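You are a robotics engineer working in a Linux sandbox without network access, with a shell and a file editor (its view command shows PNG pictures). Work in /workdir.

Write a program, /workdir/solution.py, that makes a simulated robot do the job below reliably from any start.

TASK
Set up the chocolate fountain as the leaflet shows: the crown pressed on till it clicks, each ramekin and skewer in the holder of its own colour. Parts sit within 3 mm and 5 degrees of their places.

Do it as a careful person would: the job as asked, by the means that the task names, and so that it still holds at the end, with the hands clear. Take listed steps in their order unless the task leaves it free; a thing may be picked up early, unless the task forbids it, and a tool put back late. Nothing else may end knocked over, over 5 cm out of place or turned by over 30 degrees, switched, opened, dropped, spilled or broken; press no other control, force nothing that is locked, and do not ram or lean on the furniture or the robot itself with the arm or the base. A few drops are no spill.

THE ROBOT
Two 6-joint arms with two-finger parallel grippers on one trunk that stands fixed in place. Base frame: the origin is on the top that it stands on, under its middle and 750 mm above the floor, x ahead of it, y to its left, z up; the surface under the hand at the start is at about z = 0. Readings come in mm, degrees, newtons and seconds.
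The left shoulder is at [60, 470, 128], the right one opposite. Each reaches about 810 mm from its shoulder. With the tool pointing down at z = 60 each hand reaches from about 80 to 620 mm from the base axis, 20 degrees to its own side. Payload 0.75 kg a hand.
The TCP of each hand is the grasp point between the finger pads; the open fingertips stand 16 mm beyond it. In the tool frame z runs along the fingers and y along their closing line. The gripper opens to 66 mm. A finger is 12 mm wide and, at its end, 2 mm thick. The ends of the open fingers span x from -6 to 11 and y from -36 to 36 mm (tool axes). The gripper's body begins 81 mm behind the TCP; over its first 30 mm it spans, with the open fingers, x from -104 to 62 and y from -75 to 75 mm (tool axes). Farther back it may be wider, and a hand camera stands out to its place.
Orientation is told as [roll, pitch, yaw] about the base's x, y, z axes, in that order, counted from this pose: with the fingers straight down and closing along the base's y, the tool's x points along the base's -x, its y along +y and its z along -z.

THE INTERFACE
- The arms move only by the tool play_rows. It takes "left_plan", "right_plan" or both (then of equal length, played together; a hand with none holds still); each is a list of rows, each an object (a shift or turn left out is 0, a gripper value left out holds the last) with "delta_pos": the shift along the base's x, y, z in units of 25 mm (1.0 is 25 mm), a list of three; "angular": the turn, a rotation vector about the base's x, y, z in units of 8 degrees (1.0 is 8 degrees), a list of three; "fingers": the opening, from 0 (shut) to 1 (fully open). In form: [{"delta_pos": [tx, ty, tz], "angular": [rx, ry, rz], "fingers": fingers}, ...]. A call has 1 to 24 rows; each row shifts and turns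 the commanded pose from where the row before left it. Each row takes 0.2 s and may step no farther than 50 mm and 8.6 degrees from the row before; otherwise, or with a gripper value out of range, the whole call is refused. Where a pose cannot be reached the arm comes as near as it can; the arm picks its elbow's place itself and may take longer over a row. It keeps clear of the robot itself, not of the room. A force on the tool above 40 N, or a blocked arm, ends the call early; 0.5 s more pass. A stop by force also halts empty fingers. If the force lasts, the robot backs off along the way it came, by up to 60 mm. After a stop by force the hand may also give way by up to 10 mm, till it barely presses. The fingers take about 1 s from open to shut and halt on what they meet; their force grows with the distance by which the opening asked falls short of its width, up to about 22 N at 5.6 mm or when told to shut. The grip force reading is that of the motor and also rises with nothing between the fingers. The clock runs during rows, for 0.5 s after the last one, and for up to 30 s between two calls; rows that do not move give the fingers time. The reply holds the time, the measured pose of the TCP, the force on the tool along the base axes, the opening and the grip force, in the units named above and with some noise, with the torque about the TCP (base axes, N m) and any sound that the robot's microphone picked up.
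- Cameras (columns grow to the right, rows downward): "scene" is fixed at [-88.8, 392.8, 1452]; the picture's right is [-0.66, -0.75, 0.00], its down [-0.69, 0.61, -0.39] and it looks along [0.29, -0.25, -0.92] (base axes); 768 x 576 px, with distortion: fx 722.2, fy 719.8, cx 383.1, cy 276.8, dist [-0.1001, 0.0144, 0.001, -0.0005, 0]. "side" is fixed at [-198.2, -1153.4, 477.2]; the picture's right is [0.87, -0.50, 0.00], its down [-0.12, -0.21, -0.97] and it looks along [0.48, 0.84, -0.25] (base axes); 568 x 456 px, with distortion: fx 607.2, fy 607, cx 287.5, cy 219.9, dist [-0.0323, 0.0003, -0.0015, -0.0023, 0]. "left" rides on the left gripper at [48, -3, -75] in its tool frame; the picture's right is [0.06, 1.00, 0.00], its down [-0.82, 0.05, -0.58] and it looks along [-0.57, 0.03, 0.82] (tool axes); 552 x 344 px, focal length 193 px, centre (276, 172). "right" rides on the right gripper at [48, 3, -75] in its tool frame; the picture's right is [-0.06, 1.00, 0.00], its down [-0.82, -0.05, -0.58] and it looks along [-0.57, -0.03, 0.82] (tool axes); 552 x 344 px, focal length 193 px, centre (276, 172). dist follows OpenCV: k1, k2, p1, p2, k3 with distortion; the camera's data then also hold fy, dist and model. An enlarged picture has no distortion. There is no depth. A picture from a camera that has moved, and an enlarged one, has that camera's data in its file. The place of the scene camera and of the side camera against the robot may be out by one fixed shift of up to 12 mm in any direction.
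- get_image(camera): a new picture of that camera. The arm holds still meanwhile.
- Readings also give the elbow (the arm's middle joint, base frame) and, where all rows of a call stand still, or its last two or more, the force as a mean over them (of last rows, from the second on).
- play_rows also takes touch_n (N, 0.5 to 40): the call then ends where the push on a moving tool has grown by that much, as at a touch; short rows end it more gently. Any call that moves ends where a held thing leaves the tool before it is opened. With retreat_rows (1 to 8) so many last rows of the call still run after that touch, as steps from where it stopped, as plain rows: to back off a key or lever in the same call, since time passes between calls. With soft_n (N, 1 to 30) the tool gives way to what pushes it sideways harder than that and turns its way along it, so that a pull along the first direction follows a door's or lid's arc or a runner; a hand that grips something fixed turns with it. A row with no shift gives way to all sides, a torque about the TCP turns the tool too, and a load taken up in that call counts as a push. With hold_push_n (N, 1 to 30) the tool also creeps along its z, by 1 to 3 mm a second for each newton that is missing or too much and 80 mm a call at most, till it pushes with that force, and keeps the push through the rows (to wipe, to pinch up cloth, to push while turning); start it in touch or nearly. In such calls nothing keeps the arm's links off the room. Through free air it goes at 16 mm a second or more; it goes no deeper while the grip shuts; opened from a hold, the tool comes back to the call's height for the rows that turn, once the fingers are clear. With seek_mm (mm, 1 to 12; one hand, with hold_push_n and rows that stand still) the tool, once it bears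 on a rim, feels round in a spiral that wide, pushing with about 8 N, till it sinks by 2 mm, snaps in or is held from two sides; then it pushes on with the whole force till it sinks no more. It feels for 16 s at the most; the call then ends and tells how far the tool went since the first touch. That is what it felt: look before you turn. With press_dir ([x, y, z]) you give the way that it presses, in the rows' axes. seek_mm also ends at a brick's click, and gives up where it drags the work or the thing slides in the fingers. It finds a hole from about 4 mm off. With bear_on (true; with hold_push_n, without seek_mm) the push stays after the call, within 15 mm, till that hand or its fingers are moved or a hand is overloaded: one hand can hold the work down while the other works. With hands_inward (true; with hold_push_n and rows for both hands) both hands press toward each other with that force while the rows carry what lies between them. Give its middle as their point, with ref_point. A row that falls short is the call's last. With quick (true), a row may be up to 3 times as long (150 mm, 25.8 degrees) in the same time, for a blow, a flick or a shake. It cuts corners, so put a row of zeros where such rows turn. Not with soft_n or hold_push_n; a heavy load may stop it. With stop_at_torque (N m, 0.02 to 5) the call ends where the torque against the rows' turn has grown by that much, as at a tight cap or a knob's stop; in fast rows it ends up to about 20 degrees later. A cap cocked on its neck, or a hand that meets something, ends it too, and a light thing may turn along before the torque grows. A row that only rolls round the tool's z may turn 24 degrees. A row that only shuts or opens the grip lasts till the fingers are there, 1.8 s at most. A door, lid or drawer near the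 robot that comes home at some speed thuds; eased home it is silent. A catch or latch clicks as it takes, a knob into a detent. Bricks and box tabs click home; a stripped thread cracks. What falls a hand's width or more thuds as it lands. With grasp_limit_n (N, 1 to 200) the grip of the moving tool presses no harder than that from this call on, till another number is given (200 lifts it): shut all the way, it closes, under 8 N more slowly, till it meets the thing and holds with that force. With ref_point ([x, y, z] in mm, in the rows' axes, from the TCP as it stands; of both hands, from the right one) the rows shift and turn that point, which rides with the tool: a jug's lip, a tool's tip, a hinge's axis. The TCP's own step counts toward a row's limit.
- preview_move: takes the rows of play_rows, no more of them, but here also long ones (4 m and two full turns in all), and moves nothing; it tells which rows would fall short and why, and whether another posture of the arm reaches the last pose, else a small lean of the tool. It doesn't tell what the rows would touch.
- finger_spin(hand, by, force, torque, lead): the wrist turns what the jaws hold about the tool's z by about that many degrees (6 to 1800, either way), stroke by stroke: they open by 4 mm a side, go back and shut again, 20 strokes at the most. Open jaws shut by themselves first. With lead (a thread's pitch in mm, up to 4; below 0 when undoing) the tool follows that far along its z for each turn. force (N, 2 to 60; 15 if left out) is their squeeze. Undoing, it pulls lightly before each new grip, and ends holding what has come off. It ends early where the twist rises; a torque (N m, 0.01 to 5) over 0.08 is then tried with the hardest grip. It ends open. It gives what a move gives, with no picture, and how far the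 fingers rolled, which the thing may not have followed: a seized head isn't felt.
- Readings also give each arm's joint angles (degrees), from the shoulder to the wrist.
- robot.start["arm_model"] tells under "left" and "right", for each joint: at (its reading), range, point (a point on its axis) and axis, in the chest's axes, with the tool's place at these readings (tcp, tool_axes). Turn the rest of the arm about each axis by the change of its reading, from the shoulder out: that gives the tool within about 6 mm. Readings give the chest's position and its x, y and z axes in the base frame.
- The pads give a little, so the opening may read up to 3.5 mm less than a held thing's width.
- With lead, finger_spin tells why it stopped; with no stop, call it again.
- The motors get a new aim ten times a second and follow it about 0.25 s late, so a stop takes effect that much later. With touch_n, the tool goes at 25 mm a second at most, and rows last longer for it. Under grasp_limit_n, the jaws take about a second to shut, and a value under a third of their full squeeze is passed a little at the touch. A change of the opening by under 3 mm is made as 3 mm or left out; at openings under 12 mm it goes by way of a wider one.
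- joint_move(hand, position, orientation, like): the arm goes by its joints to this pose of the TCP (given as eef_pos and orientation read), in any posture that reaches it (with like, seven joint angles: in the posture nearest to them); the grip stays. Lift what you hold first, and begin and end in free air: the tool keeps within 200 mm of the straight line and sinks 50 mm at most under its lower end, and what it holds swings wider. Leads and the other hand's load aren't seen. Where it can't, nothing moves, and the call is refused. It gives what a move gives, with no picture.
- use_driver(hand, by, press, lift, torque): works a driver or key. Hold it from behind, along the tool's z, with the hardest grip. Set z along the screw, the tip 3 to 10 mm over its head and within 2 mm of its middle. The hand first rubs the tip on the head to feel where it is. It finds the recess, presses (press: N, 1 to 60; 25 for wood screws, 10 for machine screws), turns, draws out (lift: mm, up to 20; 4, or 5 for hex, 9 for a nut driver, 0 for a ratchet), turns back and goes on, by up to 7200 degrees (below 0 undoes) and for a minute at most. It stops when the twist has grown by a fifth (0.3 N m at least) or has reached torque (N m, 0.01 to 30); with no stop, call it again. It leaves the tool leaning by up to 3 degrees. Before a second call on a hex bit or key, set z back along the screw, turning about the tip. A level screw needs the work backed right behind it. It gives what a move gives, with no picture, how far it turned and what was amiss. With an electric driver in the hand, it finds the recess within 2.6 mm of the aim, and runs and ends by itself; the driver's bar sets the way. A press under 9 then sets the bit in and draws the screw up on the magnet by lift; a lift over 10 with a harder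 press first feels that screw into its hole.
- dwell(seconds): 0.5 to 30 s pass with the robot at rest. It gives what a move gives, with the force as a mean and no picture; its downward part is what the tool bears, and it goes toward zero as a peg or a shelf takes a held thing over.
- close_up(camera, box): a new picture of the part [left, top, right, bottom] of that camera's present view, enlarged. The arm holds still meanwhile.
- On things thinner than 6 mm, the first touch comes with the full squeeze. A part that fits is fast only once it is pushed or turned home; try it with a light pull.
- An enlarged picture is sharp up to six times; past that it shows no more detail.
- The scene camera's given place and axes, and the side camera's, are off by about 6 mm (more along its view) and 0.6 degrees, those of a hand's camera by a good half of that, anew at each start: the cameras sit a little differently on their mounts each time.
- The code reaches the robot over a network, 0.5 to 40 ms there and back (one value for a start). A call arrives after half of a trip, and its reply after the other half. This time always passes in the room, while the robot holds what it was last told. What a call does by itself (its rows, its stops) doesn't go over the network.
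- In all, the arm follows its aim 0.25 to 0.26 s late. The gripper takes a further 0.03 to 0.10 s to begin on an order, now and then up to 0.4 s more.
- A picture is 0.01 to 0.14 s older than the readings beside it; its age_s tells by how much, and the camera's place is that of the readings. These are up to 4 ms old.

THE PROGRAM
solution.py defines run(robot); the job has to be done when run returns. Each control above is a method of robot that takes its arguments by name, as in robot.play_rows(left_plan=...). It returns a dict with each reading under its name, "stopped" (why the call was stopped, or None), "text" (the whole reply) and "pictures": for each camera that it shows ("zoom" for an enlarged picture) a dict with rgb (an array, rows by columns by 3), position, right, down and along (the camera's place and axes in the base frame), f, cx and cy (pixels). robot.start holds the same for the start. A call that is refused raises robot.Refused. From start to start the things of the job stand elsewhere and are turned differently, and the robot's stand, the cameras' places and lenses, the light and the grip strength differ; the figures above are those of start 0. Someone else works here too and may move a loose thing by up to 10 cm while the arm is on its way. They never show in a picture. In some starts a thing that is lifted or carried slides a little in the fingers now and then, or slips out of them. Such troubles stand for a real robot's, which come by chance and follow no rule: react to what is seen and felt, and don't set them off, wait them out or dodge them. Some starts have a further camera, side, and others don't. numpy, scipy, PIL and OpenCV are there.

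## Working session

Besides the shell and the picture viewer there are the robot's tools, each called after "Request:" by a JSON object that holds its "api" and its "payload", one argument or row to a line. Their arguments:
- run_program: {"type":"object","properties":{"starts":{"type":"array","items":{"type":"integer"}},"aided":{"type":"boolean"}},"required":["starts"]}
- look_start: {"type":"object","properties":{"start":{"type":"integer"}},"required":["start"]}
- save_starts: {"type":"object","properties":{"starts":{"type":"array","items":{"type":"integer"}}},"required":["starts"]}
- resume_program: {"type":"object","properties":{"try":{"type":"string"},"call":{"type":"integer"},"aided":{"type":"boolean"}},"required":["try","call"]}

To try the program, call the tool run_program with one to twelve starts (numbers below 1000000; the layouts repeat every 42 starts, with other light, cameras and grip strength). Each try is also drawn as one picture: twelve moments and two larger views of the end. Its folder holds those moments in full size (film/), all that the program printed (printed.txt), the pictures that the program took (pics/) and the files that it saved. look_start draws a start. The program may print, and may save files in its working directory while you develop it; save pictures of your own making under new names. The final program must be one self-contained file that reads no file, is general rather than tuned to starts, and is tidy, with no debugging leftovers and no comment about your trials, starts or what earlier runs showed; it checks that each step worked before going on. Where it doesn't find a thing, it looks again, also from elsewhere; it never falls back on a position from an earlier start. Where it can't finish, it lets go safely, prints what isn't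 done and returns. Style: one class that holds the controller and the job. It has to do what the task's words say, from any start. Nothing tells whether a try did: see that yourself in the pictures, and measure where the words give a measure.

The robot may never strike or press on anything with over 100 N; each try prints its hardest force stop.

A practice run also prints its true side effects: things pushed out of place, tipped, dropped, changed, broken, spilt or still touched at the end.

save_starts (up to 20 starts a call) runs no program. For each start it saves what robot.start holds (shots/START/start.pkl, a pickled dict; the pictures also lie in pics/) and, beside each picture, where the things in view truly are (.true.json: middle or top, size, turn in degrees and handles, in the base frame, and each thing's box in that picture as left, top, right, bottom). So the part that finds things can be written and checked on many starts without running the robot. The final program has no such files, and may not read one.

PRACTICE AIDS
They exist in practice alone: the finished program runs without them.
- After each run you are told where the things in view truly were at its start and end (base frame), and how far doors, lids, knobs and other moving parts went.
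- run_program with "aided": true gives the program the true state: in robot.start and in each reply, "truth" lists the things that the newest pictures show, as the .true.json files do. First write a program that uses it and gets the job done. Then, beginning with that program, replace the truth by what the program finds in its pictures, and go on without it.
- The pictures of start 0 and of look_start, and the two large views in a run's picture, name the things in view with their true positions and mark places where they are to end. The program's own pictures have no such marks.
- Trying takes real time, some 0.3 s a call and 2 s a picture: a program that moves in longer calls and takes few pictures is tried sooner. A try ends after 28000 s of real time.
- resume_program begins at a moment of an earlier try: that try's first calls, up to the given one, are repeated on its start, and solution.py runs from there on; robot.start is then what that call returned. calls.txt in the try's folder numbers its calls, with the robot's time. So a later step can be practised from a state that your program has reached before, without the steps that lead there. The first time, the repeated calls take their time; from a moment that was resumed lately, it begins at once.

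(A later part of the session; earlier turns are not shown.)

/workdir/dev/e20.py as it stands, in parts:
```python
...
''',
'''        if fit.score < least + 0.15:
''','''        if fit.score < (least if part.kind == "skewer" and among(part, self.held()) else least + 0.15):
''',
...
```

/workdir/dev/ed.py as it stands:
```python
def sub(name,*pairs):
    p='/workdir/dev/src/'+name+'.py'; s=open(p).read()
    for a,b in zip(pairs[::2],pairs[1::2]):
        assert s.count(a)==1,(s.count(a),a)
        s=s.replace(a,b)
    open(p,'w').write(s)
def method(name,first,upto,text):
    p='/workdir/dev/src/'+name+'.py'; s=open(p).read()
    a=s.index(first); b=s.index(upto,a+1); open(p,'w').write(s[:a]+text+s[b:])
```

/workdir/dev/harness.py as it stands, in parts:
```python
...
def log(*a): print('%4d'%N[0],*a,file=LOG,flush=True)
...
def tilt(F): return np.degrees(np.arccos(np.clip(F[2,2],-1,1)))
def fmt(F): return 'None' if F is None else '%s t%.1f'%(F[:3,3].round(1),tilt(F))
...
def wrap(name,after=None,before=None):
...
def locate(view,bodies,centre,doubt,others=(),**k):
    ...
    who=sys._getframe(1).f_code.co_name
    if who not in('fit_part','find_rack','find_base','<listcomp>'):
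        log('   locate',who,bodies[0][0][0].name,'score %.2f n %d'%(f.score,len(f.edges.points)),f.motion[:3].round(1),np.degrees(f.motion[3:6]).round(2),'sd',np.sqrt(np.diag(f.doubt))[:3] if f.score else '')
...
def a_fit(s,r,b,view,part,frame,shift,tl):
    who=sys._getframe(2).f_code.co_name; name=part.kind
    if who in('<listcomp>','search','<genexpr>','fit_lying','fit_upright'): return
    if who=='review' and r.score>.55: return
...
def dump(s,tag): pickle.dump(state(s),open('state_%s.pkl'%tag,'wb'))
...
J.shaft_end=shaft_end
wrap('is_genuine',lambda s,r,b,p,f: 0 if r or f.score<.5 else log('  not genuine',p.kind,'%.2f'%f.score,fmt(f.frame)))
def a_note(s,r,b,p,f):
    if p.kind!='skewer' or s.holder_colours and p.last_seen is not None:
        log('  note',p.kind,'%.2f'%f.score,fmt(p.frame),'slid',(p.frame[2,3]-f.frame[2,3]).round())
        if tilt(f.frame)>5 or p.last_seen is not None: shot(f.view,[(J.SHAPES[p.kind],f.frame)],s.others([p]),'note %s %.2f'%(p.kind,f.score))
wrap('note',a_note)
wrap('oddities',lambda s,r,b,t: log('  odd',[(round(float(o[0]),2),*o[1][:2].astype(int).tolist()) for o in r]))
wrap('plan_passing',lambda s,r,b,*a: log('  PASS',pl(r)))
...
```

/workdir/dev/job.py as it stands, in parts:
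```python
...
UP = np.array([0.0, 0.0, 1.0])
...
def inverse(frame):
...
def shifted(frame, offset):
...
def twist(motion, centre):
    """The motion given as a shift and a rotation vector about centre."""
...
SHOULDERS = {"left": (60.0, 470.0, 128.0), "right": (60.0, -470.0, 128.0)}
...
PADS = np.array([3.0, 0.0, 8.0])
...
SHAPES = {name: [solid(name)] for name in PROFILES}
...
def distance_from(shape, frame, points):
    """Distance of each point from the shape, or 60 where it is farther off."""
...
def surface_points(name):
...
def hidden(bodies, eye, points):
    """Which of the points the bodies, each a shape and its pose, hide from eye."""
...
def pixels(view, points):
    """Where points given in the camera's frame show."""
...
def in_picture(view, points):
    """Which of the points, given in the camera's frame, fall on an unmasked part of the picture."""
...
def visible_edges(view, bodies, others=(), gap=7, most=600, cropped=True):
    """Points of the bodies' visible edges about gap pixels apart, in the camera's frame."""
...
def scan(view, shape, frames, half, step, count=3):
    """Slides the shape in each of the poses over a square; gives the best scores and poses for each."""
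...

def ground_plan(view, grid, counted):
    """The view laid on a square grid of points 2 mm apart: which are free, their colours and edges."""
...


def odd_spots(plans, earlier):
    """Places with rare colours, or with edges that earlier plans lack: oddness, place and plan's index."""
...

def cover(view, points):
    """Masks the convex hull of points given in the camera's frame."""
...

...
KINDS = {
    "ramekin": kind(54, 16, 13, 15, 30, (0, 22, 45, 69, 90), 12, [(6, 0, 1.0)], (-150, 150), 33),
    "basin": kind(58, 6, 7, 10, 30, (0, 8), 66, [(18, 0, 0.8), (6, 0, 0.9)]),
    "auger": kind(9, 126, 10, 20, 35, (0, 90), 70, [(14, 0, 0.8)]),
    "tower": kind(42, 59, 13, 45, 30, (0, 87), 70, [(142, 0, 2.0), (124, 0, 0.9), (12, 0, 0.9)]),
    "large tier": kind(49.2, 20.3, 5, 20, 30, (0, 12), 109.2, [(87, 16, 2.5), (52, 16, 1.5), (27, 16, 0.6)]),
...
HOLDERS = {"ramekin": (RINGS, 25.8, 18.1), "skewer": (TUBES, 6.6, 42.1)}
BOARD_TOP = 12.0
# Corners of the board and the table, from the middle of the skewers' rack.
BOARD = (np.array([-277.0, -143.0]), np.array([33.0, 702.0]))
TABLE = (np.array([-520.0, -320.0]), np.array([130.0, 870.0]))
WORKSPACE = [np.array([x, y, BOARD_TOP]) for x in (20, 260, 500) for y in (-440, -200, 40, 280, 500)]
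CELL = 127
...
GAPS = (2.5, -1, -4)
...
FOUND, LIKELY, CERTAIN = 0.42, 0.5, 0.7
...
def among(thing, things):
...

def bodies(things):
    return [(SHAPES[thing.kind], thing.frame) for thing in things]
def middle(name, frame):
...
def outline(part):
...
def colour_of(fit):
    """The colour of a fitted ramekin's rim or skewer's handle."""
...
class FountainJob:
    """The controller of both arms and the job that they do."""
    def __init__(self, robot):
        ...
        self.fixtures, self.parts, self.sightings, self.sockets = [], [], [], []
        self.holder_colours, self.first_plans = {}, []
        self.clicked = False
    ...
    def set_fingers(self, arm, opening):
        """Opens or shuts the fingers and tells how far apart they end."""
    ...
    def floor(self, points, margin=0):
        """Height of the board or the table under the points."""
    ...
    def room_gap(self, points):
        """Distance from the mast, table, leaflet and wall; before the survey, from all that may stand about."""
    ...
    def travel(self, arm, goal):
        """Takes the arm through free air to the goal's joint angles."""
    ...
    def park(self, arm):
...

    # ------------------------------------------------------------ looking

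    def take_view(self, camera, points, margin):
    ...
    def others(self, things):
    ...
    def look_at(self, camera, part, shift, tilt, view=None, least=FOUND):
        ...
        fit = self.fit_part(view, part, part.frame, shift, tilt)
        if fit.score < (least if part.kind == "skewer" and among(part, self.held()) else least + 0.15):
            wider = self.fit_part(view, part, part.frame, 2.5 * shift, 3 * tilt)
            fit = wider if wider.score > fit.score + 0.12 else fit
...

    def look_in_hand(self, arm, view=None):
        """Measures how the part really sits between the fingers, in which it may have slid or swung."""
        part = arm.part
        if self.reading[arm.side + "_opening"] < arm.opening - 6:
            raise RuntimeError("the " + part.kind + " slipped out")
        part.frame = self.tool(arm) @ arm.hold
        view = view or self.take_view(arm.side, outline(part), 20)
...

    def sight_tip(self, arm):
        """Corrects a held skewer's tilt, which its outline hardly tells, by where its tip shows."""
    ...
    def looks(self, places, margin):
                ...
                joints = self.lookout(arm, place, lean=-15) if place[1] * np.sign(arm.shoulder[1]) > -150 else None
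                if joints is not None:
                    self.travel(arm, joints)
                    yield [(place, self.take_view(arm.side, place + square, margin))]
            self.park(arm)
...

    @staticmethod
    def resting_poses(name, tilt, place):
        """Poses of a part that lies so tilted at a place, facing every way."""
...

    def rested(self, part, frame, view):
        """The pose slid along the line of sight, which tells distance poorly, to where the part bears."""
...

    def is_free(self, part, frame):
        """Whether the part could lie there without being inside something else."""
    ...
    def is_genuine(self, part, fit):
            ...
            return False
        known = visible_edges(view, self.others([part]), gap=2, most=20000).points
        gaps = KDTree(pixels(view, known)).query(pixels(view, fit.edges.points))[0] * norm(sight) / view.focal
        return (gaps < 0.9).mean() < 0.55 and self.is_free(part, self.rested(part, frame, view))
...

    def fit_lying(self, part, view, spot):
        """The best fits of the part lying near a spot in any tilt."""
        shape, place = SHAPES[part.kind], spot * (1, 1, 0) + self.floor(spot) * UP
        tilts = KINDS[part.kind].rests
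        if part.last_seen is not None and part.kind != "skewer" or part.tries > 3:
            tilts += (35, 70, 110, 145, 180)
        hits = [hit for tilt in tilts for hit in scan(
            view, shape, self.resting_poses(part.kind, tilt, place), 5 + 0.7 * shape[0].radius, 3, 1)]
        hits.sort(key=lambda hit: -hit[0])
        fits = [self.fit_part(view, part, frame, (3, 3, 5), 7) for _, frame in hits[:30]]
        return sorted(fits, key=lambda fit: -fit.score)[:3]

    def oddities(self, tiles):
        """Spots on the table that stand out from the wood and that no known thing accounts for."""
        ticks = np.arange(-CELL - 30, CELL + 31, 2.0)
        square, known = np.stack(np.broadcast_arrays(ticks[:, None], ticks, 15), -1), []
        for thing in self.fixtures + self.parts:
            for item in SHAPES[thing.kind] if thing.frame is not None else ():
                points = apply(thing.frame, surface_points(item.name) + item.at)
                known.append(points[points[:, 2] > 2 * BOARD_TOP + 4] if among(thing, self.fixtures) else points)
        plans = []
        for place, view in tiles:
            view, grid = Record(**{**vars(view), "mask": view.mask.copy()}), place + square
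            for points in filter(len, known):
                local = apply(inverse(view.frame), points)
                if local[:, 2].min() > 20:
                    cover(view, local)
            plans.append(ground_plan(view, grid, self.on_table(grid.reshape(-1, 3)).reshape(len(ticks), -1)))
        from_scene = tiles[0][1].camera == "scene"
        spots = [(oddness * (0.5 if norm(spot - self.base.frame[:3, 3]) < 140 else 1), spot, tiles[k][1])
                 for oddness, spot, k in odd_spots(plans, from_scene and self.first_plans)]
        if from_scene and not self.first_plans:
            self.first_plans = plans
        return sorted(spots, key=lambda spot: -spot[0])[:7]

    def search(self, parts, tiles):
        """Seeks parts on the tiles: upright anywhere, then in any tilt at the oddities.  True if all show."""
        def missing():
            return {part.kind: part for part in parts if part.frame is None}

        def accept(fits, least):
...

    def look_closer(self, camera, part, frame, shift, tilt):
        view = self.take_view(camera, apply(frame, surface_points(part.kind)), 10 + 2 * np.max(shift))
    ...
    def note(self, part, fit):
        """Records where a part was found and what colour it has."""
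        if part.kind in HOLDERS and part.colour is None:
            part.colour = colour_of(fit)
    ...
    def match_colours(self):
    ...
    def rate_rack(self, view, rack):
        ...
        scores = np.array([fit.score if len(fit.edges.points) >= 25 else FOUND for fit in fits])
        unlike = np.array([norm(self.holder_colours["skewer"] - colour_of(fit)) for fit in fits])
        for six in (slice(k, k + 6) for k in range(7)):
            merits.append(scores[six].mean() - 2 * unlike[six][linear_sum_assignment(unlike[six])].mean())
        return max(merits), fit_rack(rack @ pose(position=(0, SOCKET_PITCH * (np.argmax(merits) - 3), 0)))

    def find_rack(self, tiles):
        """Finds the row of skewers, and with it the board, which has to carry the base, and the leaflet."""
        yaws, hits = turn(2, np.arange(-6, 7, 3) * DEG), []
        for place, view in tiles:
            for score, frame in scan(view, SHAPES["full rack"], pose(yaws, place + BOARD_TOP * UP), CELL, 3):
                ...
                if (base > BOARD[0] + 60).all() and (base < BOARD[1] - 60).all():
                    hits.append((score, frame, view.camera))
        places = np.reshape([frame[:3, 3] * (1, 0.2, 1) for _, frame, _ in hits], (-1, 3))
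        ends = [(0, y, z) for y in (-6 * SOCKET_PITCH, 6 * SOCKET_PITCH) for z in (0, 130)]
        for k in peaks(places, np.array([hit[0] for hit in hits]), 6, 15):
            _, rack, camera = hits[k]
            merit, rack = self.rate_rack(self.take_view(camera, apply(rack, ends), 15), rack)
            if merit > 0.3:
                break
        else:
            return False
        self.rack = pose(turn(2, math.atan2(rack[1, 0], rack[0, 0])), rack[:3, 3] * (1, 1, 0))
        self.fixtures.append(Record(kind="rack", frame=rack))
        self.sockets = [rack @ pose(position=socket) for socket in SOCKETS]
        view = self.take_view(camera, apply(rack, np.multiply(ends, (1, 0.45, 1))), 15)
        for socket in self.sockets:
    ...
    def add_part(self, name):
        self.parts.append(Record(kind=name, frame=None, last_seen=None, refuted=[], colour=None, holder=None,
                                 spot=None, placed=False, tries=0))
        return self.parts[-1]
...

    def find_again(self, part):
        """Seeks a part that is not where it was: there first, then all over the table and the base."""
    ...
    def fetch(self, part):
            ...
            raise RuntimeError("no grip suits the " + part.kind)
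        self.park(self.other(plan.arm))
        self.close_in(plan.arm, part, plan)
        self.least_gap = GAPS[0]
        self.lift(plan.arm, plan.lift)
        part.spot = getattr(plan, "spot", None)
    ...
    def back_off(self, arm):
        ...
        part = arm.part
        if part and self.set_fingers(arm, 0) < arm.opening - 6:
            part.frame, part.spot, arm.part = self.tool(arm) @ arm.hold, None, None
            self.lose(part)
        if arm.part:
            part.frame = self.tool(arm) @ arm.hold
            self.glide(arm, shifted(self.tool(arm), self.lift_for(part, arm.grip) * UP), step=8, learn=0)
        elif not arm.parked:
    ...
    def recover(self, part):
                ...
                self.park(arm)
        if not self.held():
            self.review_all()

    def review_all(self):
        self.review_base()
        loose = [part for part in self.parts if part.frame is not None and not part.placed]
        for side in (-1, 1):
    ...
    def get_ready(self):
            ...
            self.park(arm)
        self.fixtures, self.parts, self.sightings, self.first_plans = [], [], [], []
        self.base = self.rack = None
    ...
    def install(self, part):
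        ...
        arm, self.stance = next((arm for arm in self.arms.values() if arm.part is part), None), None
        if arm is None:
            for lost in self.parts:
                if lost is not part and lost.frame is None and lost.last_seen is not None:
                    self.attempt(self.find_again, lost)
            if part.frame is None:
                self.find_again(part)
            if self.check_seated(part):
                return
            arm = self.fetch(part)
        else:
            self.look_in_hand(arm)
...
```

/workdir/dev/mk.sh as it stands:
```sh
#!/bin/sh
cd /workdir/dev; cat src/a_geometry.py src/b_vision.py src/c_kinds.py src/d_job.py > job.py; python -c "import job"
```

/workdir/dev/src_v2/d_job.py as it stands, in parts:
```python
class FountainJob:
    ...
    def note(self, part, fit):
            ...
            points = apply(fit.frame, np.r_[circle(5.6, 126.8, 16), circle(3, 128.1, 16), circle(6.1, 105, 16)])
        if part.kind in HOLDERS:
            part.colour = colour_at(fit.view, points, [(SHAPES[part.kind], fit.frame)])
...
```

```bash
cd /workdir/dev; python - <<'E'
from ed import *
sub('d_job','''        unlike = np.array([norm(self.holder_colours["skewer"] - colour_of(fit)) for fit in fits])
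        for six in (slice(k, k + 6) for k in range(7)):
            merits.append(scores[six].mean() - 2 * unlike[six][linear_sum_assignment(unlike[six])].mean())
''','''        colours = np.array([colour_of(fit) for fit in fits])
        for six in (slice(k, k + 6) for k in range(7)):
            merits.append(scores[six].mean() * likeness(colours[six], self.holder_colours["skewer"]))
''','''                    hits.append((score, frame, view.camera))
        places = np.reshape([frame[:3, 3] * (1, 0.2, 1) for _, frame, _ in hits], (-1, 3))
        ends = [(0, y, z) for y in (-6 * SOCKET_PITCH, 6 * SOCKET_PITCH) for z in (0, 130)]
        for k in peaks(places, np.array([hit[0] for hit in hits]), 6, 15):
            _, rack, camera = hits[k]
            merit, rack = self.rate_rack(self.take_view(camera, apply(rack, ends), 15), rack)
            if merit > 0.3:
                break
        else:
            return False
''','''                    hits.append((score, frame))
        places, scores = np.array([frame[:3, 3] * (1, 0.2, 1) for _, frame in hits]), np.array([s for s, _ in hits])
        ends = np.array([(0, y * SOCKET_PITCH, z) for y in (-6, 6) for z in (0, 130)])
        rated = [self.rate_rack(self.take_view(camera, apply(hits[k][1], ends), 15), hits[k][1])
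                 for k in peaks(places, scores, 6, 15)]
        merit, rack = max(rated, key=lambda pair: pair[0], default=(0, None))
        if merit < 0.35:
            return False
''','''        yaws, hits = turn(2, np.arange(-6, 7, 3) * DEG), []
''','''        yaws, hits, camera = turn(2, np.arange(-6, 7, 3) * DEG), [], tiles[0][1].camera
''','np.multiply(ends, (1, 0.45, 1))','ends * (1, 0.45, 1)')
open('src/b_vision.py','a').write('''
def likeness(colours, wanted):
    """How well two sets of colours pair off, from 0 to 1, whatever their cast and strength."""
    colours, wanted = colours - colours.mean(0), wanted - wanted.mean(0)
    products, sizes = colours @ wanted.T, (norm(colours.ravel()), norm(wanted.ravel()))
    return products[linear_sum_assignment(-products)].sum() / (sizes[1] * max(sizes[0], 0.7 * sizes[1]))

''')
E
./mk.sh; (OPENBLAS_NUM_THREADS=1 python t37.py 0 > o1.txt 2>&1 & OPENBLAS_NUM_THREADS=1 python t37.py 1 > o2.txt 2>&1; wait); cat o1.txt o2.txt; sed -n 1,40p src/a_geometry.py
```

```text
18 0 0.59 [-5. -2.] | 0.57 [-5. -2.] | 0.59 [-4. -3.] | 0.34 [-4. 37.] | 0.11 [32. 48.] | 0.03 [ 72. 135.]
18 13 0.68 [ 1. -3.] | 0.59 [ 2. -3.] | 0.09 [52. 13.] | 0.44 [  1. -42.] | 0.07 [52. 92.] | 0.05 [ 79. 155.]
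18 3 0.58 [ 7. -0.] | 0.60 [ 7. -0.] | 0.65 [7. 0.] | 0.24 [  7. -40.] | 0.03 [ 47. 129.] | 0.07 [ 85. 437.]
19 0 0.58 [-5. -1.] | 0.59 [-5. -2.] | 0.30 [-4. -2.] | 0.59 [-5. -2.] | 0.08 [38. 87.] | 0.34 [-4. 37.]
19 10 0.62 [-2. -1.] | 0.61 [-1. -2.] | 0.58 [-1. -2.] | 0.29 [ -2. -42.] | 0.41 [-1. 37.] | 0.35 [ -2. -40.]
19 6 0.64 [5. 0.] | 0.61 [4. 1.] | 0.64 [5. 0.] | 0.38 [  4. -39.] | 0.07 [ 44. 161.] | 0.06 [ 48. 402.]
20 14 0.62 [-1. -5.] | 0.62 [-0. -5.] | 0.58 [-1. -5.] | 0.26 [  0. -45.] | 0.02 [50. 81.] | 0.05 [ 75. 397.]
20 16 0.59 [ 1. -0.] | 0.60 [ 1. -1.] | 0.57 [ 2. -1.] | 0.07 [ 52. 124.] | 0.05 [ 78. 398.] | 0.09 [48. 95.]
20 18 0.58 [1. 4.] | 0.59 [2. 3.] | 0.08 [58. 64.] | 0.56 [1. 3.] | 0.32 [ 1. 81.] | 0.08 [ 34. 132.]
18 12 0.67 [8. 6.] | 0.68 [8. 6.] | 0.05 [64. 98.] | 0.50 [ 10. -32.] | 0.07 [ 83. 409.]
18 27 0.64 [ 3. -7.] | 0.66 [ 3. -7.] | 0.70 [ 3. -6.] | 0.28 [  4. -47.] | 0.03 [54. 83.] | 0.05 [ 68. 442.]
18 9 0.72 [2. 0.] | 0.56 [2. 0.] | 0.72 [ 2. -0.] | 0.08 [ 39. 134.] | 0.08 [ 76. 130.] | 0.10 [57. 53.]
19 1 0.69 [-2.  2.] | 0.71 [-2.  2.] | 0.72 [-2.  2.] | 0.04 [ 48. 404.] | 0.05 [ 67. 142.] | 0.46 [-2. 41.]
19 2 0.61 [ 5. -3.] | 0.62 [ 5. -4.] | 0.66 [ 4. -3.] | 0.07 [59. 52.] | 0.30 [ 6. 35.] | 0.05 [ 60. 132.]
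19 7 0.64 [-1.  0.] | 0.65 [-1. -0.] | 0.63 [-1.  0.] | 0.05 [ 48. 163.] | 0.08 [64. 62.] | 0.07 [ 50. 122.]
20 15 0.63 [-3. -1.] | 0.64 [-2. -1.] | 0.62 [-3. -1.] | 0.01 [ 40. 442.] | 0.05 [ 52. 137.] | 0.11 [17. 36.]
20 17 0.74 [1. 1.] | 0.74 [1. 0.] | 0.59 [  1. -39.] | 0.05 [ 46. 130.] | 0.10 [-62. 234.] | 0.59 [1. 1.]
20 19 0.16 [30. 91.] | 0.64 [-2.  1.] | 0.18 [ 28. 217.] | 0.65 [-2.  0.] | 0.31 [11.  0.] | 0.14 [ 52. 198.]
"""Sets up the chocolate fountain: ramekins, basin, auger, tower, tiers, crown, skewers.

Every part is a turned solid of known profile.  Its pose is found by fitting that profile's
edges to a picture: roughly with the scene camera, finely with the camera of the hand that
is about to take or place it.  Lengths are in mm, angles in radians unless said otherwise,
and a pose is a 4 x 4 matrix in the base frame whose z is the axis of the part or tool.
"""
import itertools
import math
from functools import lru_cache
from types import SimpleNamespace as Record

import cv2
import numpy as np
from scipy.ndimage import gaussian_filter
from scipy.optimize import least_squares, linear_sum_assignment
from scipy.sparse.csgraph import dijkstra
from scipy.spatial import KDTree
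from scipy.spatial.transform import Rotation

DEG = math.pi / 180
UP = np.array([0.0, 0.0, 1.0])


# ---------------------------------------------------------------- rigid motions

def pose(rotation=np.eye(3), position=(0, 0, 0)):
    rotation, position = np.asarray(rotation), np.asarray(position)
    out = np.zeros(np.broadcast_shapes(rotation.shape[:-2], position.shape[:-1]) + (4, 4))
    out[..., :3, :3], out[..., :3, 3], out[..., 3, 3] = rotation, position, 1
    return out


def turn(axis, angle):
    """Rotation about x, y or z (axis 0, 1 or 2), for one angle or an array of them."""
    i, j = (axis + 1) % 3, (axis + 2) % 3
    out = np.zeros(np.shape(angle) + (3, 3))
    out[..., axis, axis] = 1
    out[..., i, i] = out[..., j, j] = np.cos(angle)
    out[..., j, i] = np.sin(angle)
```

```bash
cd /workdir/dev; sed -i 's/if merit < 0.35:/if merit < FOUND:/' src/d_job.py; cat > t42.py <<'E'
from rec import *; import glob,re,collections
S=collections.defaultdict(list); W=collections.defaultdict(list)
for d in sorted(glob.glob('/workdir/runs/01[789]*')+glob.glob('/workdir/runs/02*')):
    run,start=int(d.split('/')[-1][:3]),int(d.split('start')[1]); _,C=calls(run,start)
    held={'left':False,'right':False}; H={}
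    for n,(name,kw,r) in enumerate(C,1):
        for side in held:
            plan=kw.get(side+'_plan')
            if plan: held[side]=plan[-1].get('fingers',1)==0 and r[side+'_opening']>2
        H[n]=dict(held)
    best={}
    for l in open(d+'/log.txt'):
        m=re.match(r' *(\d+) +fit look_at (left|right) (.*?) (\d\.\d\d) n(\d+)',l)
        if m and H[int(m[1])][m[2]]: best.setdefault((int(m[1]),m[3]),float(m[4]))
        m=re.match(r' *(\d+) INSTALL (.*?) [\[N]',l)
        if m: kind=m[2]
        m=re.match(r' *(\d+) +grip 0 -> (.*)',l)
        if m: W[kind].append(float(m[2]))
    for (n,k),v in best.items(): S[k].append((v,run,start,n))
for k,v in S.items():
    v.sort(); a=np.array([x[0] for x in v]); print(k,len(a),np.percentile(a,[5,25,50]).round(2),v[:5])
for k,v in W.items(): print(k,np.percentile([x for x in v if x>1],[0,5,50,95,100]).round(1))
E
python t42.py
```

```text
ramekin 210 [0.63 0.7  0.75] [(0.54, 19, 7, 76), (0.57, 17, 27, 147), (0.57, 17, 27, 149), (0.59, 17, 27, 143), (0.59, 18, 12, 115)]
basin 85 [0.6  0.63 0.66] [(0.59, 18, 12, 142), (0.6, 17, 27, 175), (0.6, 17, 27, 179), (0.6, 17, 27, 181), (0.6, 18, 12, 148)]
auger 68 [0.49 0.55 0.62] [(0.47, 17, 4, 161), (0.47, 17, 5, 182), (0.47, 19, 1, 193), (0.48, 17, 5, 185), (0.51, 17, 4, 164)]
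tower 86 [0.61 0.64 0.68] [(0.3, 20, 14, 208), (0.35, 20, 14, 199), (0.48, 20, 14, 202), (0.61, 17, 5, 206), (0.61, 17, 5, 211)]
large tier 80 [0.67 0.72 0.75] [(0.61, 17, 5, 249), (0.64, 17, 5, 244), (0.65, 19, 1, 253), (0.66, 18, 13, 231), (0.67, 17, 5, 238)]
medium tier 81 [0.69 0.74 0.77] [(0.67, 17, 5, 271), (0.67, 17, 5, 278), (0.68, 18, 13, 259), (0.69, 18, 13, 256), (0.69, 19, 1, 283)]
small tier 63 [0.68 0.73 0.78] [(0.66, 18, 12, 285), (0.67, 19, 6, 300), (0.68, 18, 12, 281), (0.68, 19, 6, 295), (0.69, 18, 13, 282)]
crown 55 [0.57 0.61 0.64] [(0.52, 18, 12, 307), (0.53, 18, 12, 311), (0.55, 19, 6, 319), (0.58, 19, 6, 323), (0.59, 17, 9, 317)]
skewer 737 [0.55 0.65 0.72] [(0.32, 17, 9, 579), (0.34, 17, 9, 577), (0.44, 19, 2, 379), (0.45, 18, 13, 420), (0.46, 19, 7, 493)]
ramekin [51.8 51.9 52.4 52.8 52.9]
basin [56.7 56.7 57.  57.4 57.4]
auger [ 7.3  7.4  7.6  8.  19.2]
tower [34.7 39.6 40.7 41.1 41.2]
large tier [47.7 47.7 48.  48.3 48.3]
medium tier [41.4 41.5 42.  42.2 42.2]
small tier [35.6 35.6 35.7 36.  36.1]
crown [49.2 49.4 50.4 50.9 50.9]
skewer [ 7.8  8.7 10.6 10.9 11. ]
```

```bash
cd /workdir/dev; python - <<'E'
from ed import *
# --- vision helpers
method('b_vision','def ground_plan(','def cover(','''def odd_spots(plans):
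    """Oddness and place of spots with rare colours; each plan is a view, a grid 2 mm fine and its free points."""
    counts, sorted_plans, found = np.zeros((48, 48, 48)), [], []
    for view, grid, free in plans:
        where = pixels(view, apply(inverse(view.frame), grid)).astype(np.float32)
        covered = cv2.remap(view.mask, where, None, cv2.INTER_NEAREST, borderValue=1) | ~free
        logs = np.log(cv2.remap(cv2.GaussianBlur(view.rgb, (0, 0), 1.5), where, None, cv2.INTER_LINEAR) + 12.0)
        cells = np.clip(logs @ [[20, 0, 1.3], [-20, 14, 1.3], [0, -14, 1.3]] + (24, 24, 0), 0, 47).astype(int)
        free = cv2.dilate(covered, np.ones((5, 5))) == 0
        np.add.at(counts, tuple(cells[free].T), 1)
        sorted_plans.append((grid, free, cells))
    shares = gaussian_filter(counts, 0.8) / max(counts.sum(), 1)
    for grid, free, cells in sorted_plans:
        oddness = cv2.GaussianBlur(free / (1 + (shares[tuple(np.moveaxis(cells, -1, 0))] / 0.0008) ** 2), (0, 0), 6)
        summits = (oddness == cv2.dilate(oddness, np.ones((15, 15)))) & (oddness > 0.1)
        found += [(oddness[i, j], grid[i, j]) for i, j in np.argwhere(summits[12:-12, 12:-12]) + 12]
    places, strengths = (np.array([spot[k] for spot in found]) for k in (1, 0))
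    return [found[k] for k in peaks(places, strengths, 14, 30)]


def changes(before, after):
    """For each pixel of two views from one place, how surely a thing has come or gone; shadows count little."""
    first, second = (np.log(cv2.GaussianBlur(view.rgb.astype(np.float32), (0, 0), 1) + 20) for view in (before, after))
    step = second - first - np.median(second - first, (0, 1))
    grey = step.mean(2)
    strength = 2 * norm(step - grey[..., None]) + abs(grey - cv2.GaussianBlur(grey, (0, 0), 3)) + 0.2 * abs(grey)
    return np.clip(strength / max(4 * np.median(strength), 0.1) - 0.7, 0, 1) * ((before.mask | after.mask) == 0)


def changed_share(before, after, points):
    """The share of those points that both views show that lie on changes; 1 if they show hardly any."""
    local = apply(inverse(after.frame), points)
    x, y = pixels(after, local[in_picture(before, local) & in_picture(after, local)]).astype(int).T
    return cv2.dilate(changes(before, after), np.ones((7, 7)))[y, x].mean() if len(x) > 0.3 * len(points) else 1


''')
sub('d_job',
'self.holder_colours, self.first_plans = {}, []','self.holder_colours, self.last_glance = {}, None',
'self.fixtures, self.parts, self.sightings, self.first_plans = [], [], [], []','self.fixtures, self.parts, self.sightings = [], [], []',
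'if part.kind in HOLDERS and part.colour is None:','if part.kind in HOLDERS:',
'spot=None, placed=False, tries=0))','spot=None, placed=False, tries=0, backdrop=None))')
method('d_job','    def look_in_hand(','    def sight_tip','''    def check_grip(self, arm):
        if abs(self.reading[arm.side + "_opening"] - arm.opening) > 4:
            raise RuntimeError("the " + arm.part.kind + " has slipped")

    def look_in_hand(self, arm, view=None):
        """Measures how the part really sits between the fingers, in which it may have slid or swung."""
        self.check_grip(arm)
        part = arm.part
        part.frame = self.tool(arm) @ arm.hold
        view = view or self.take_view(arm.side, outline(part), 20)
        tool = view.frame @ inverse(arm.mount)
        fit = self.fit_part(view, part, tool @ arm.hold, *((0.3, 0.3) if arm.sighted else (1.2, 2.5)))
        if fit.score < FOUND and arm.sighted:
            arm.sighted = False
            raise RuntimeError("the skewer has moved in the fingers")
        if fit.score < {"skewer": FOUND, "auger": 0.46}.get(part.kind, 0.58):
            guesses = [shifted(tool @ arm.hold, -slide * UP) for slide in (8, 20, 32, 44)]
            guesses += [tool @ twist(np.r_[0, 0, 0, 0, swing * DEG, 0], PADS) @ arm.hold
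                        for swing in range(-60, 61, 15)]
            other = max((self.fit_part(view, part, frame, 4, 6) for frame in guesses), key=lambda fit: fit.score)
            fit = other if other.score > fit.score + 0.08 else fit
        if fit.score < FOUND:
            raise RuntimeError("the " + part.kind + " doesn't show in the hand")
        part.frame, arm.hold = fit.frame, inverse(tool) @ fit.frame

''')
sub('d_job','''        if fit.score < (least if part.kind == "skewer" and among(part, self.held()) else least + 0.15):
''','''        if fit.score < least + 0.15:
''','''        if self.reading[arm.side + "_opening"] < arm.opening - 6:
            raise RuntimeError("the " + arm.part.kind + " slipped out")
        return self.height(arm)''','''        self.check_grip(arm)
        return self.height(arm)''',
'''        if part and self.set_fingers(arm, 0) < arm.opening - 6:
            part.frame, part.spot, arm.part = self.tool(arm) @ arm.hold, None, None
            self.lose(part)
        if arm.part:
            part.frame = self.tool(arm) @ arm.hold
''','''        # Only the tower can slide on to a narrower step of its own and still be held.
        if part and self.set_fingers(arm, 0) < (27 if part.kind == "tower" else arm.opening - 4):
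            part.frame, part.spot, arm.part = self.tool(arm) @ arm.hold, None, None
            self.lose(part)
        if arm.part:
            part.frame, arm.opening = self.tool(arm) @ arm.hold, self.reading[arm.side + "_opening"]
''')
method('d_job','    def rested(','    def is_free','''    def height_over(self, points, part):
        """How far the points are from the board, the table and all that is known there but the part."""
        gap = points[:, 2] - self.floor(points, -8)
        for shape, frame in self.others([part]):
            gap = np.minimum(gap, distance_from(shape, frame, points))
        return gap

    def rested(self, part, frame, view):
        """The pose slid along the line of sight, which tells distance poorly, to where the part bears."""
        ray = middle(part.kind, frame) - view.frame[:3, 3]
        if frame[2, 2] > 0.98 and part.kind in ("auger", "skewer"):
            drop = 2 * BOARD_TOP - frame[2, 3]
            return shifted(frame, ray / ray[2] * drop) if abs(drop) < 25 else frame
        slides = np.arange(-60, 61)[:, None] * ray / norm(ray)
        points = (apply(frame, surface_points(part.kind)) + slides[:, None]).reshape(-1, 3)
        bears = self.height_over(points, part).reshape(len(slides), -1).min(1) < 0.5
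        return shifted(frame, min(slides[1:][bears[1:] & ~bears[:-1]], key=norm, default=0 * UP))

    def on_table(self, points):
        """Whether the points are over the table, and not over the robot's feet or behind the leaflet."""
        local = apply(inverse(self.rack), points)[:, :2]
        feet = np.min([norm(points[:, :2] - shoulder[:2]) for shoulder in SHOULDERS.values()], 0)
        return (((local > TABLE[0]) & (local < TABLE[1])).all(1) & (feet > 118) & (points[:, 0] > NEAR_EDGE)
                & (self.room_gap(points * (1, 1, 0) + 30 * UP) > 0))

''')
sub('d_job','''        known = visible_edges(view, self.others([part]), gap=2, most=20000).points
''','''        if part.backdrop and norm(middle(part.kind, frame) - middle(part.kind, part.backdrop.place)) > 25:
            thick = fit.edges.world[norm(apply(inverse(frame), fit.edges.world)[:, :2]) > 4]
            if changed_share(part.backdrop.view, self.last_glance, thick) < 0.55:
                return False
        known = visible_edges(view, self.others([part]), gap=2, most=20000).points
''')
method('d_job','    def fit_lying(','    def look_closer','''    def fit_lying(self, part, view, spot):
        """The best fits of the part lying near a spot in any tilt."""
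        shape, tilts = SHAPES[part.kind], KINDS[part.kind].rests
        if part.backdrop or part.tries > 3:
            tilts += tuple(tilt for tilt in range(0, 181, 18) if min(abs(np.subtract(tilts, tilt))) > 8)
        hits = [hit for tilt in tilts for hit in scan(
            view, shape, self.resting_poses(part.kind, tilt, spot), 5 + 0.7 * shape[0].radius, 3, 1)]
        hits.sort(key=lambda hit: -hit[0])
        fits = [self.fit_part(view, part, frame, (3, 3, 5), 7) for _, frame in hits[:30]]
        return sorted(fits, key=lambda fit: -fit.score)[:5]

    def oddities(self, tiles):
        """Spots on the table that stand out from the wood and that no known thing accounts for."""
        ticks = np.arange(-CELL - 30, CELL + 31, 2.0)
        square, known = np.stack(np.broadcast_arrays(ticks[:, None], ticks, 15), -1), []
        for thing in self.fixtures + self.parts:
            for item in SHAPES[thing.kind] if thing.frame is not None else ():
                points = apply(thing.frame, surface_points(item.name) + item.at)
                known.append(points[points[:, 2] > 2 * BOARD_TOP + 4] if among(thing, self.fixtures) else points)
        plans = []
        for place, view in tiles:
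            view, grid = Record(**{**vars(view), "mask": view.mask.copy()}), place + square
            for points in filter(len, known):
                local = apply(inverse(view.frame), points)
                if local[:, 2].min() > 20:
                    cover(view, local)
            plans.append((view, grid, self.on_table(grid.reshape(-1, 3)).reshape(len(ticks), -1)))
        spots = sorted(odd_spots(plans), key=lambda odd: -odd[0] / (1 + (norm(odd[1] - self.base.frame[:3, 3]) < 140)))
        return [spot * (1, 1, 0) + self.floor(spot) * UP for _, spot in spots[:7]]

    def novelties(self, part):
        """Spots on the table or on other things that have changed since the part was last seen at rest."""
        view, reach = self.last_glance, SHAPES[part.kind][0].radius
        scale = view.focal / view.frame[2, 3]
        strength = cv2.GaussianBlur(changes(part.backdrop.view, view), (0, 0), 0.3 * reach * scale)
        summits = np.argwhere((strength == cv2.dilate(strength, np.ones((9, 9)))) & (strength > 0.03))
        for k in peaks(summits, strength[tuple(summits.T)], 6, 0.5 * reach * scale):
            ray = view.frame[:3, :3] @ np.r_[summits[k, ::-1] - view.centre, view.focal]
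            points = view.frame[:3, 3] + ray / ray[2] * (np.arange(260, -2, -2)[:, None] - view.frame[2, 3])
            yield points[(self.height_over(points, part) < 1).argmax()]

    def accept(self, parts, fits, least):
        """Notes the best of these rival fits if it is good enough; else gives them all back."""
        for fit in sorted(fits, key=lambda fit: -fit.score):
            part = missing(parts).get(fit.kind)
            if part and fit.score >= least and self.is_genuine(part, fit):
                self.note(part, fit)
                return []
        return fits

    def search_spots(self, parts, camera, spots, doubtful=()):
        """Seeks parts in any tilt at the spots, and takes the best doubtful fits last.  True if all show."""
        doubtful = list(doubtful)
        for spot in spots:
            if missing(parts):
                view = self.take_view(camera, spot, 110)
                doubtful += self.accept(parts, [fit for part in missing(parts).values()
                                                for fit in self.fit_lying(part, view, spot)], CERTAIN)
        for _ in parts:
            self.accept(parts, doubtful, LIKELY + 0.03)
        return not missing(parts)

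    def search(self, parts, tiles):
        """Seeks parts on the tiles: upright anywhere, then in any tilt at the oddities.  True if all show."""
        doubtful = []
        for name in [part.kind for part in parts if part.kind != "skewer"]:
            doubtful += self.accept(parts, self.fit_upright(missing(parts)[name], tiles), CERTAIN)
        return self.search_spots(parts, tiles[0][1].camera, self.oddities(tiles), doubtful)

''')
method('d_job','    def find_again(','    @staticmethod\n    def lose','''    def glance(self):
        """Looks over the whole table, checks loose parts where it has changed, and keeps the view for later."""
        for arm in self.arms.values():
            self.park(arm)
        view = self.take_view("scene", WORKSPACE, CELL)
        self.last_glance = Record(**{name: getattr(view, name)
                                     for name in ("frame", "focal", "centre", "size", "rgb", "mask")})
        self.review([part for part in self.parts if part.backdrop and part.frame is not None and not part.placed
                     and changed_share(part.backdrop.view, view, outline(part)) > 0.3])
        for part in self.parts:
            if part.frame is not None:
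                part.backdrop = Record(view=self.last_glance, place=part.frame)

    def find_again(self, part):
        """Seeks a part that is not where it was: there first, then where the table has changed, then all over."""
        guesses = [(part.last_seen, 5, 8)] if part.last_seen is not None else []
        if part.kind not in HOLDERS or part.holder is not None:
            guesses.append((self.seat(part), (3, 3, 5), 6))
        if part.kind == "skewer":
            guesses += [(socket, 1.5, 2) for socket in self.sockets if self.is_free(part, socket)]
        self.accept([part], [self.look_closer("scene", part, *guess) for guess in guesses], 0.62)
        if not (part.frame is not None or part.backdrop and self.search_spots([part], "scene", self.novelties(part))
                or any(self.search([part], tiles) for tiles in self.looks(WORKSPACE, 45))):
            part.refuted.clear()
            raise RuntimeError("the " + part.kind + " can't be found")
        self.match_colours()

''')
sub('d_job','''        if arm is None:
            for lost in self.parts:
                if lost is not part and lost.frame is None and lost.last_seen is not None:
                    self.attempt(self.find_again, lost)
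            if part.frame is None:
                self.find_again(part)
            if self.check_seated(part):
''','''        if arm is None:
            self.glance()
            for lost in self.parts:
                if lost is not part and lost.frame is None and lost.last_seen is not None and lost.tries < 3:
                    self.attempt(self.find_again, lost)
            if part.frame is None:
                self.find_again(part)
                self.glance()
            if self.check_seated(part):
''')
sub('c_kinds','''def bodies(things):''','''def missing(parts):
    """One of each kind of the parts whose place isn't known."""
    return {part.kind: part for part in parts if part.frame is None}


def bodies(things):''','''WORKSPACE = ''','''NEAR_EDGE = -45
WORKSPACE = ''','''# Corners of the board and the table, from the middle of the skewers' rack.''','''# Corners of the board and the table, from the middle of the skewers' rack; x of the table's edge behind the mast.''')
E
./mk.sh; grep -n "def is_genuine" -A22 job.py | head -40
```

```text
1235:    def is_genuine(self, part, fit):
1236-        """Whether a fit shows the part itself, and not edges of things that are known to be there."""
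1237-        view, frame = fit.view, fit.frame
1238-        sight = middle(part.kind, frame) - view.frame[:3, 3]
1239-        if not fit.score or part.kind == "skewer" and abs(sight @ frame[:3, 2]) > 0.99 * norm(sight):
1240-            return False
1241-        whole = visible_edges(view, [(SHAPES[part.kind], frame)], cropped=False)
1242-        if len(fit.edges.points) < 0.45 * len(whole.points):
1243-            return False
1244-        if part.backdrop and norm(middle(part.kind, frame) - middle(part.kind, part.backdrop.place)) > 25:
1245-            thick = fit.edges.world[norm(apply(inverse(frame), fit.edges.world)[:, :2]) > 4]
1246-            if changed_share(part.backdrop.view, self.last_glance, thick) < 0.55:
1247-                return False
1248-        known = visible_edges(view, self.others([part]), gap=2, most=20000).points
1249-        gaps = KDTree(pixels(view, known)).query(pixels(view, fit.edges.points))[0] * norm(sight) / view.focal
1250-        return (gaps < 0.9).mean() < 0.55 and self.is_free(part, self.rested(part, frame, view))
1251-
1252-    def fit_upright(self, part, tiles):
1253-        """The best fits of the part standing upright anywhere on the tiles."""
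1254-        hits = [hit + (view,) for place, view in tiles
1255-                for hit in scan(view, SHAPES[part.kind], [pose(position=place)], CELL, 5)]
1256-        hits = sorted((hit for hit in hits if self.is_free(part, hit[1])), key=lambda hit: -hit[0])
1257-        fits = sorted((self.fit_part(view, part, frame, (4, 4, 6), 6) for _, frame, view in hits[:5]),
```

```bash
cd /workdir/dev; python - <<'E'
from ed import *
sub('d_job','''        if part.backdrop and norm(middle(part.kind, frame) - middle(part.kind, part.backdrop.place)) > 25:
            thick = fit.edges.world[norm(apply(inverse(frame), fit.edges.world)[:, :2]) > 4]
            if changed_share(part.backdrop.view, self.last_glance, thick) < 0.55:
                return False
''','''        if part.backdrop and norm(frame[:3, 3] - part.backdrop.place[:3, 3]) > 30 and self.newness(part, frame) < 0.55:
            return False
''','''    def is_genuine(self''','''    def newness(self, part, frame):
        """How much of the part, at frame, lies where the table has changed since it was last surely seen."""
        points = surface_points(part.kind)
        points = apply(frame, points[norm(points[:, :2]) > 4])
        return changed_share(part.backdrop.view, self.last_glance,
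                             points[~hidden(self.others([part]), self.last_glance.frame[:3, 3], points)])

    def is_genuine(self''',
'''                     and changed_share(part.backdrop.view, view, outline(part)) > 0.3])
        for part in self.parts:
            if part.frame is not None:
''','''                     and self.newness(part, part.frame) > 0.3])
        for part in self.parts:
            if part.frame is not None and part.last_seen is None:
''','''        guesses = [(part.last_seen, 5, 8)] if part.last_seen is not None else []
''','''        if part.backdrop and self.newness(part, part.backdrop.place) < 0.3:
            part.backdrop = None
        guesses = [(part.last_seen, 5, 8)] if part.last_seen is not None else []
''','''        if part.backdrop or part.tries > 3:
''','''        if part.backdrop or part.tries > 1 and part.kind != "skewer":
''','''                if lost is not part and lost.frame is None and lost.last_seen is not None and lost.tries < 3:
                    self.attempt(self.find_again, lost)
            if part.frame is None:
                self.find_again(part)
                self.glance()
''','''                if lost is not part and lost.frame is None and lost.tries < 2:
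                    lost.tries += not self.attempt(self.find_again, lost)
            if part.frame is None:
                self.find_again(part)
''','''        arm.sighted = False

    def lift(''','''        arm.sighted, part.last_seen, part.backdrop = False, None, Record(view=self.last_glance, place=part.frame)

    def lift(''','''        self.park(self.other(plan.arm))
        self.close_in(plan.arm, part, plan)
        self.least_gap = GAPS[0]
''','''        for arm in self.arms.values():
            self.park(arm)
        self.close_in(plan.arm, part, plan)
        self.least_gap = GAPS[0]
''','''                if joints is not None:
                    self.travel(arm, joints)
                    yield [(place''','''                if joints is not None and self.attempt(self.travel, arm, joints):
                    yield [(place''','''        if not self.held():
            self.review_all()

    def review_all''','''        if not self.held():
            self.review_all()
            if part.tries % 3 == 0 and part.backdrop and part.backdrop.place is not part.frame:
                self.lose(part)

    def review_all''')
# the backdrop is set once the part has been gripped where it lay, not at a hand-over
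sub('d_job','''        arm.sighted, part.last_seen, part.backdrop = False, None, Record(view=self.last_glance, place=part.frame)
''','''        arm.sighted = False
''','''        self.least_gap = GAPS[0]
        self.lift(plan.arm''','''        self.least_gap, part.last_seen, part.refuted, part.gripped = GAPS[0], None, [], True
        part.backdrop = Record(view=self.last_glance, place=part.frame)
        self.lift(plan.arm''','''            if part.tries % 3 == 0 and part.backdrop and part.backdrop.place is not part.frame:
                self.lose(part)
''','''            if part.tries % 3 == 0 and not part.gripped:
                # A thing that can't be got at may have been mistaken for the part.
                self.lose(part)
                part.refuted += [middle(part.kind, part.last_seen)] if part.last_seen is not None else []
''','''tries=0, backdrop=None))''','''tries=0, backdrop=None, gripped=False))''','''        if part.kind in HOLDERS:
            part.colour = colour_of(fit)
        part.frame = self.rested(part, fit.frame, fit.view)
''','''        if part.kind in HOLDERS:
            part.colour = colour_of(fit)
        part.frame, part.gripped = self.rested(part, fit.frame, fit.view), False
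''','''        for arm in self.arms.values():
            self.park(arm)
        self.close_in(plan.arm, part, plan)
''','''        self.close_in(plan.arm, part, plan)
''')
s=open('src/d_job.py').read()
s=s.replace('''        for arm in self.arms.values():
            self.park(arm)
''','''        self.park_both()
''').replace('''    # ------------------------------------------------------------ looking
''','''    def park_both(self):
        for arm in self.arms.values():
            self.park(arm)

    # ------------------------------------------------------------ looking
''')
s=s.replace('''                self.find_again(part)
            if self.check_seated''','''                self.find_again(part)
            self.park_both()
            if self.check_seated''')
open('src/d_job.py','w').write(s)
h=open('harness.py').read()
h=h.replace("""wrap('oddities',lambda s,r,b,t: log('  odd',[(round(float(o[0]),2),*o[1][:2].astype(int).tolist()) for o in r]))""","""wrap('oddities',lambda s,r,b,t: log('  odd',[o[:2].astype(int).tolist() for o in r]))
oldnov=J.FountainJob.novelties
def novelties(s,p):
    r=list(oldnov(s,p)); log('  new',[o.astype(int).tolist() for o in r]); dump(s,'%04dn'%N[0])
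    cv2.imwrite('fits/%04d_9.jpg'%N[0],np.clip(s.last_glance.rgb[...,::-1]*.7+J.changes(p.backdrop.view,s.last_glance)[...,None]*(0,200,0),0,255).astype(np.uint8))
    return r
J.FountainJob.novelties=novelties
wrap('rate_rack',lambda s,r,b,v,f: log('  rack %.2f'%r[0],fmt(r[1])))""")
h=h.replace("if who in('<listcomp>','search','<genexpr>','fit_lying','fit_upright'): return","if who in('<listcomp>','search','<genexpr>','fit_lying','fit_upright','rate_rack'): return")
h=h.replace("not in('fit_part','find_rack','find_base','<listcomp>')","not in('fit_part','fit_rack','find_base','<listcomp>')")
h=h.replace("log('  not genuine',p.kind,'%.2f'%f.score,fmt(f.frame))","log('  not genuine',p.kind,'%.2f'%f.score,fmt(f.frame),'new %.2f'%s.newness(p,f.frame) if p.backdrop else '')")
h=h.replace("'slid',(p.frame[2,3]-f.frame[2,3]).round())","'slid',(p.frame[2,3]-f.frame[2,3]).round(),'new %.2f'%s.newness(p,f.frame) if p.backdrop else '')")
open('harness.py','w').write(h)
E
./mk.sh; grep -n "park_both" job.py | wc -l; grep -n "look_at " t30.py | head -3
echo "{14:{'skewer':0,'*':.8},17:{'skewer':0,'*':.8},21:{'skewer':.7},22:{'skewer':.7}}" > drops.txt
```

```text
7
10:        m=re.search(r'fit look_at (\w+) ([a-z ]+) ([\d.]+) n\d+ .*moved \[(.*)\] ([\d.]+)deg',l)
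```

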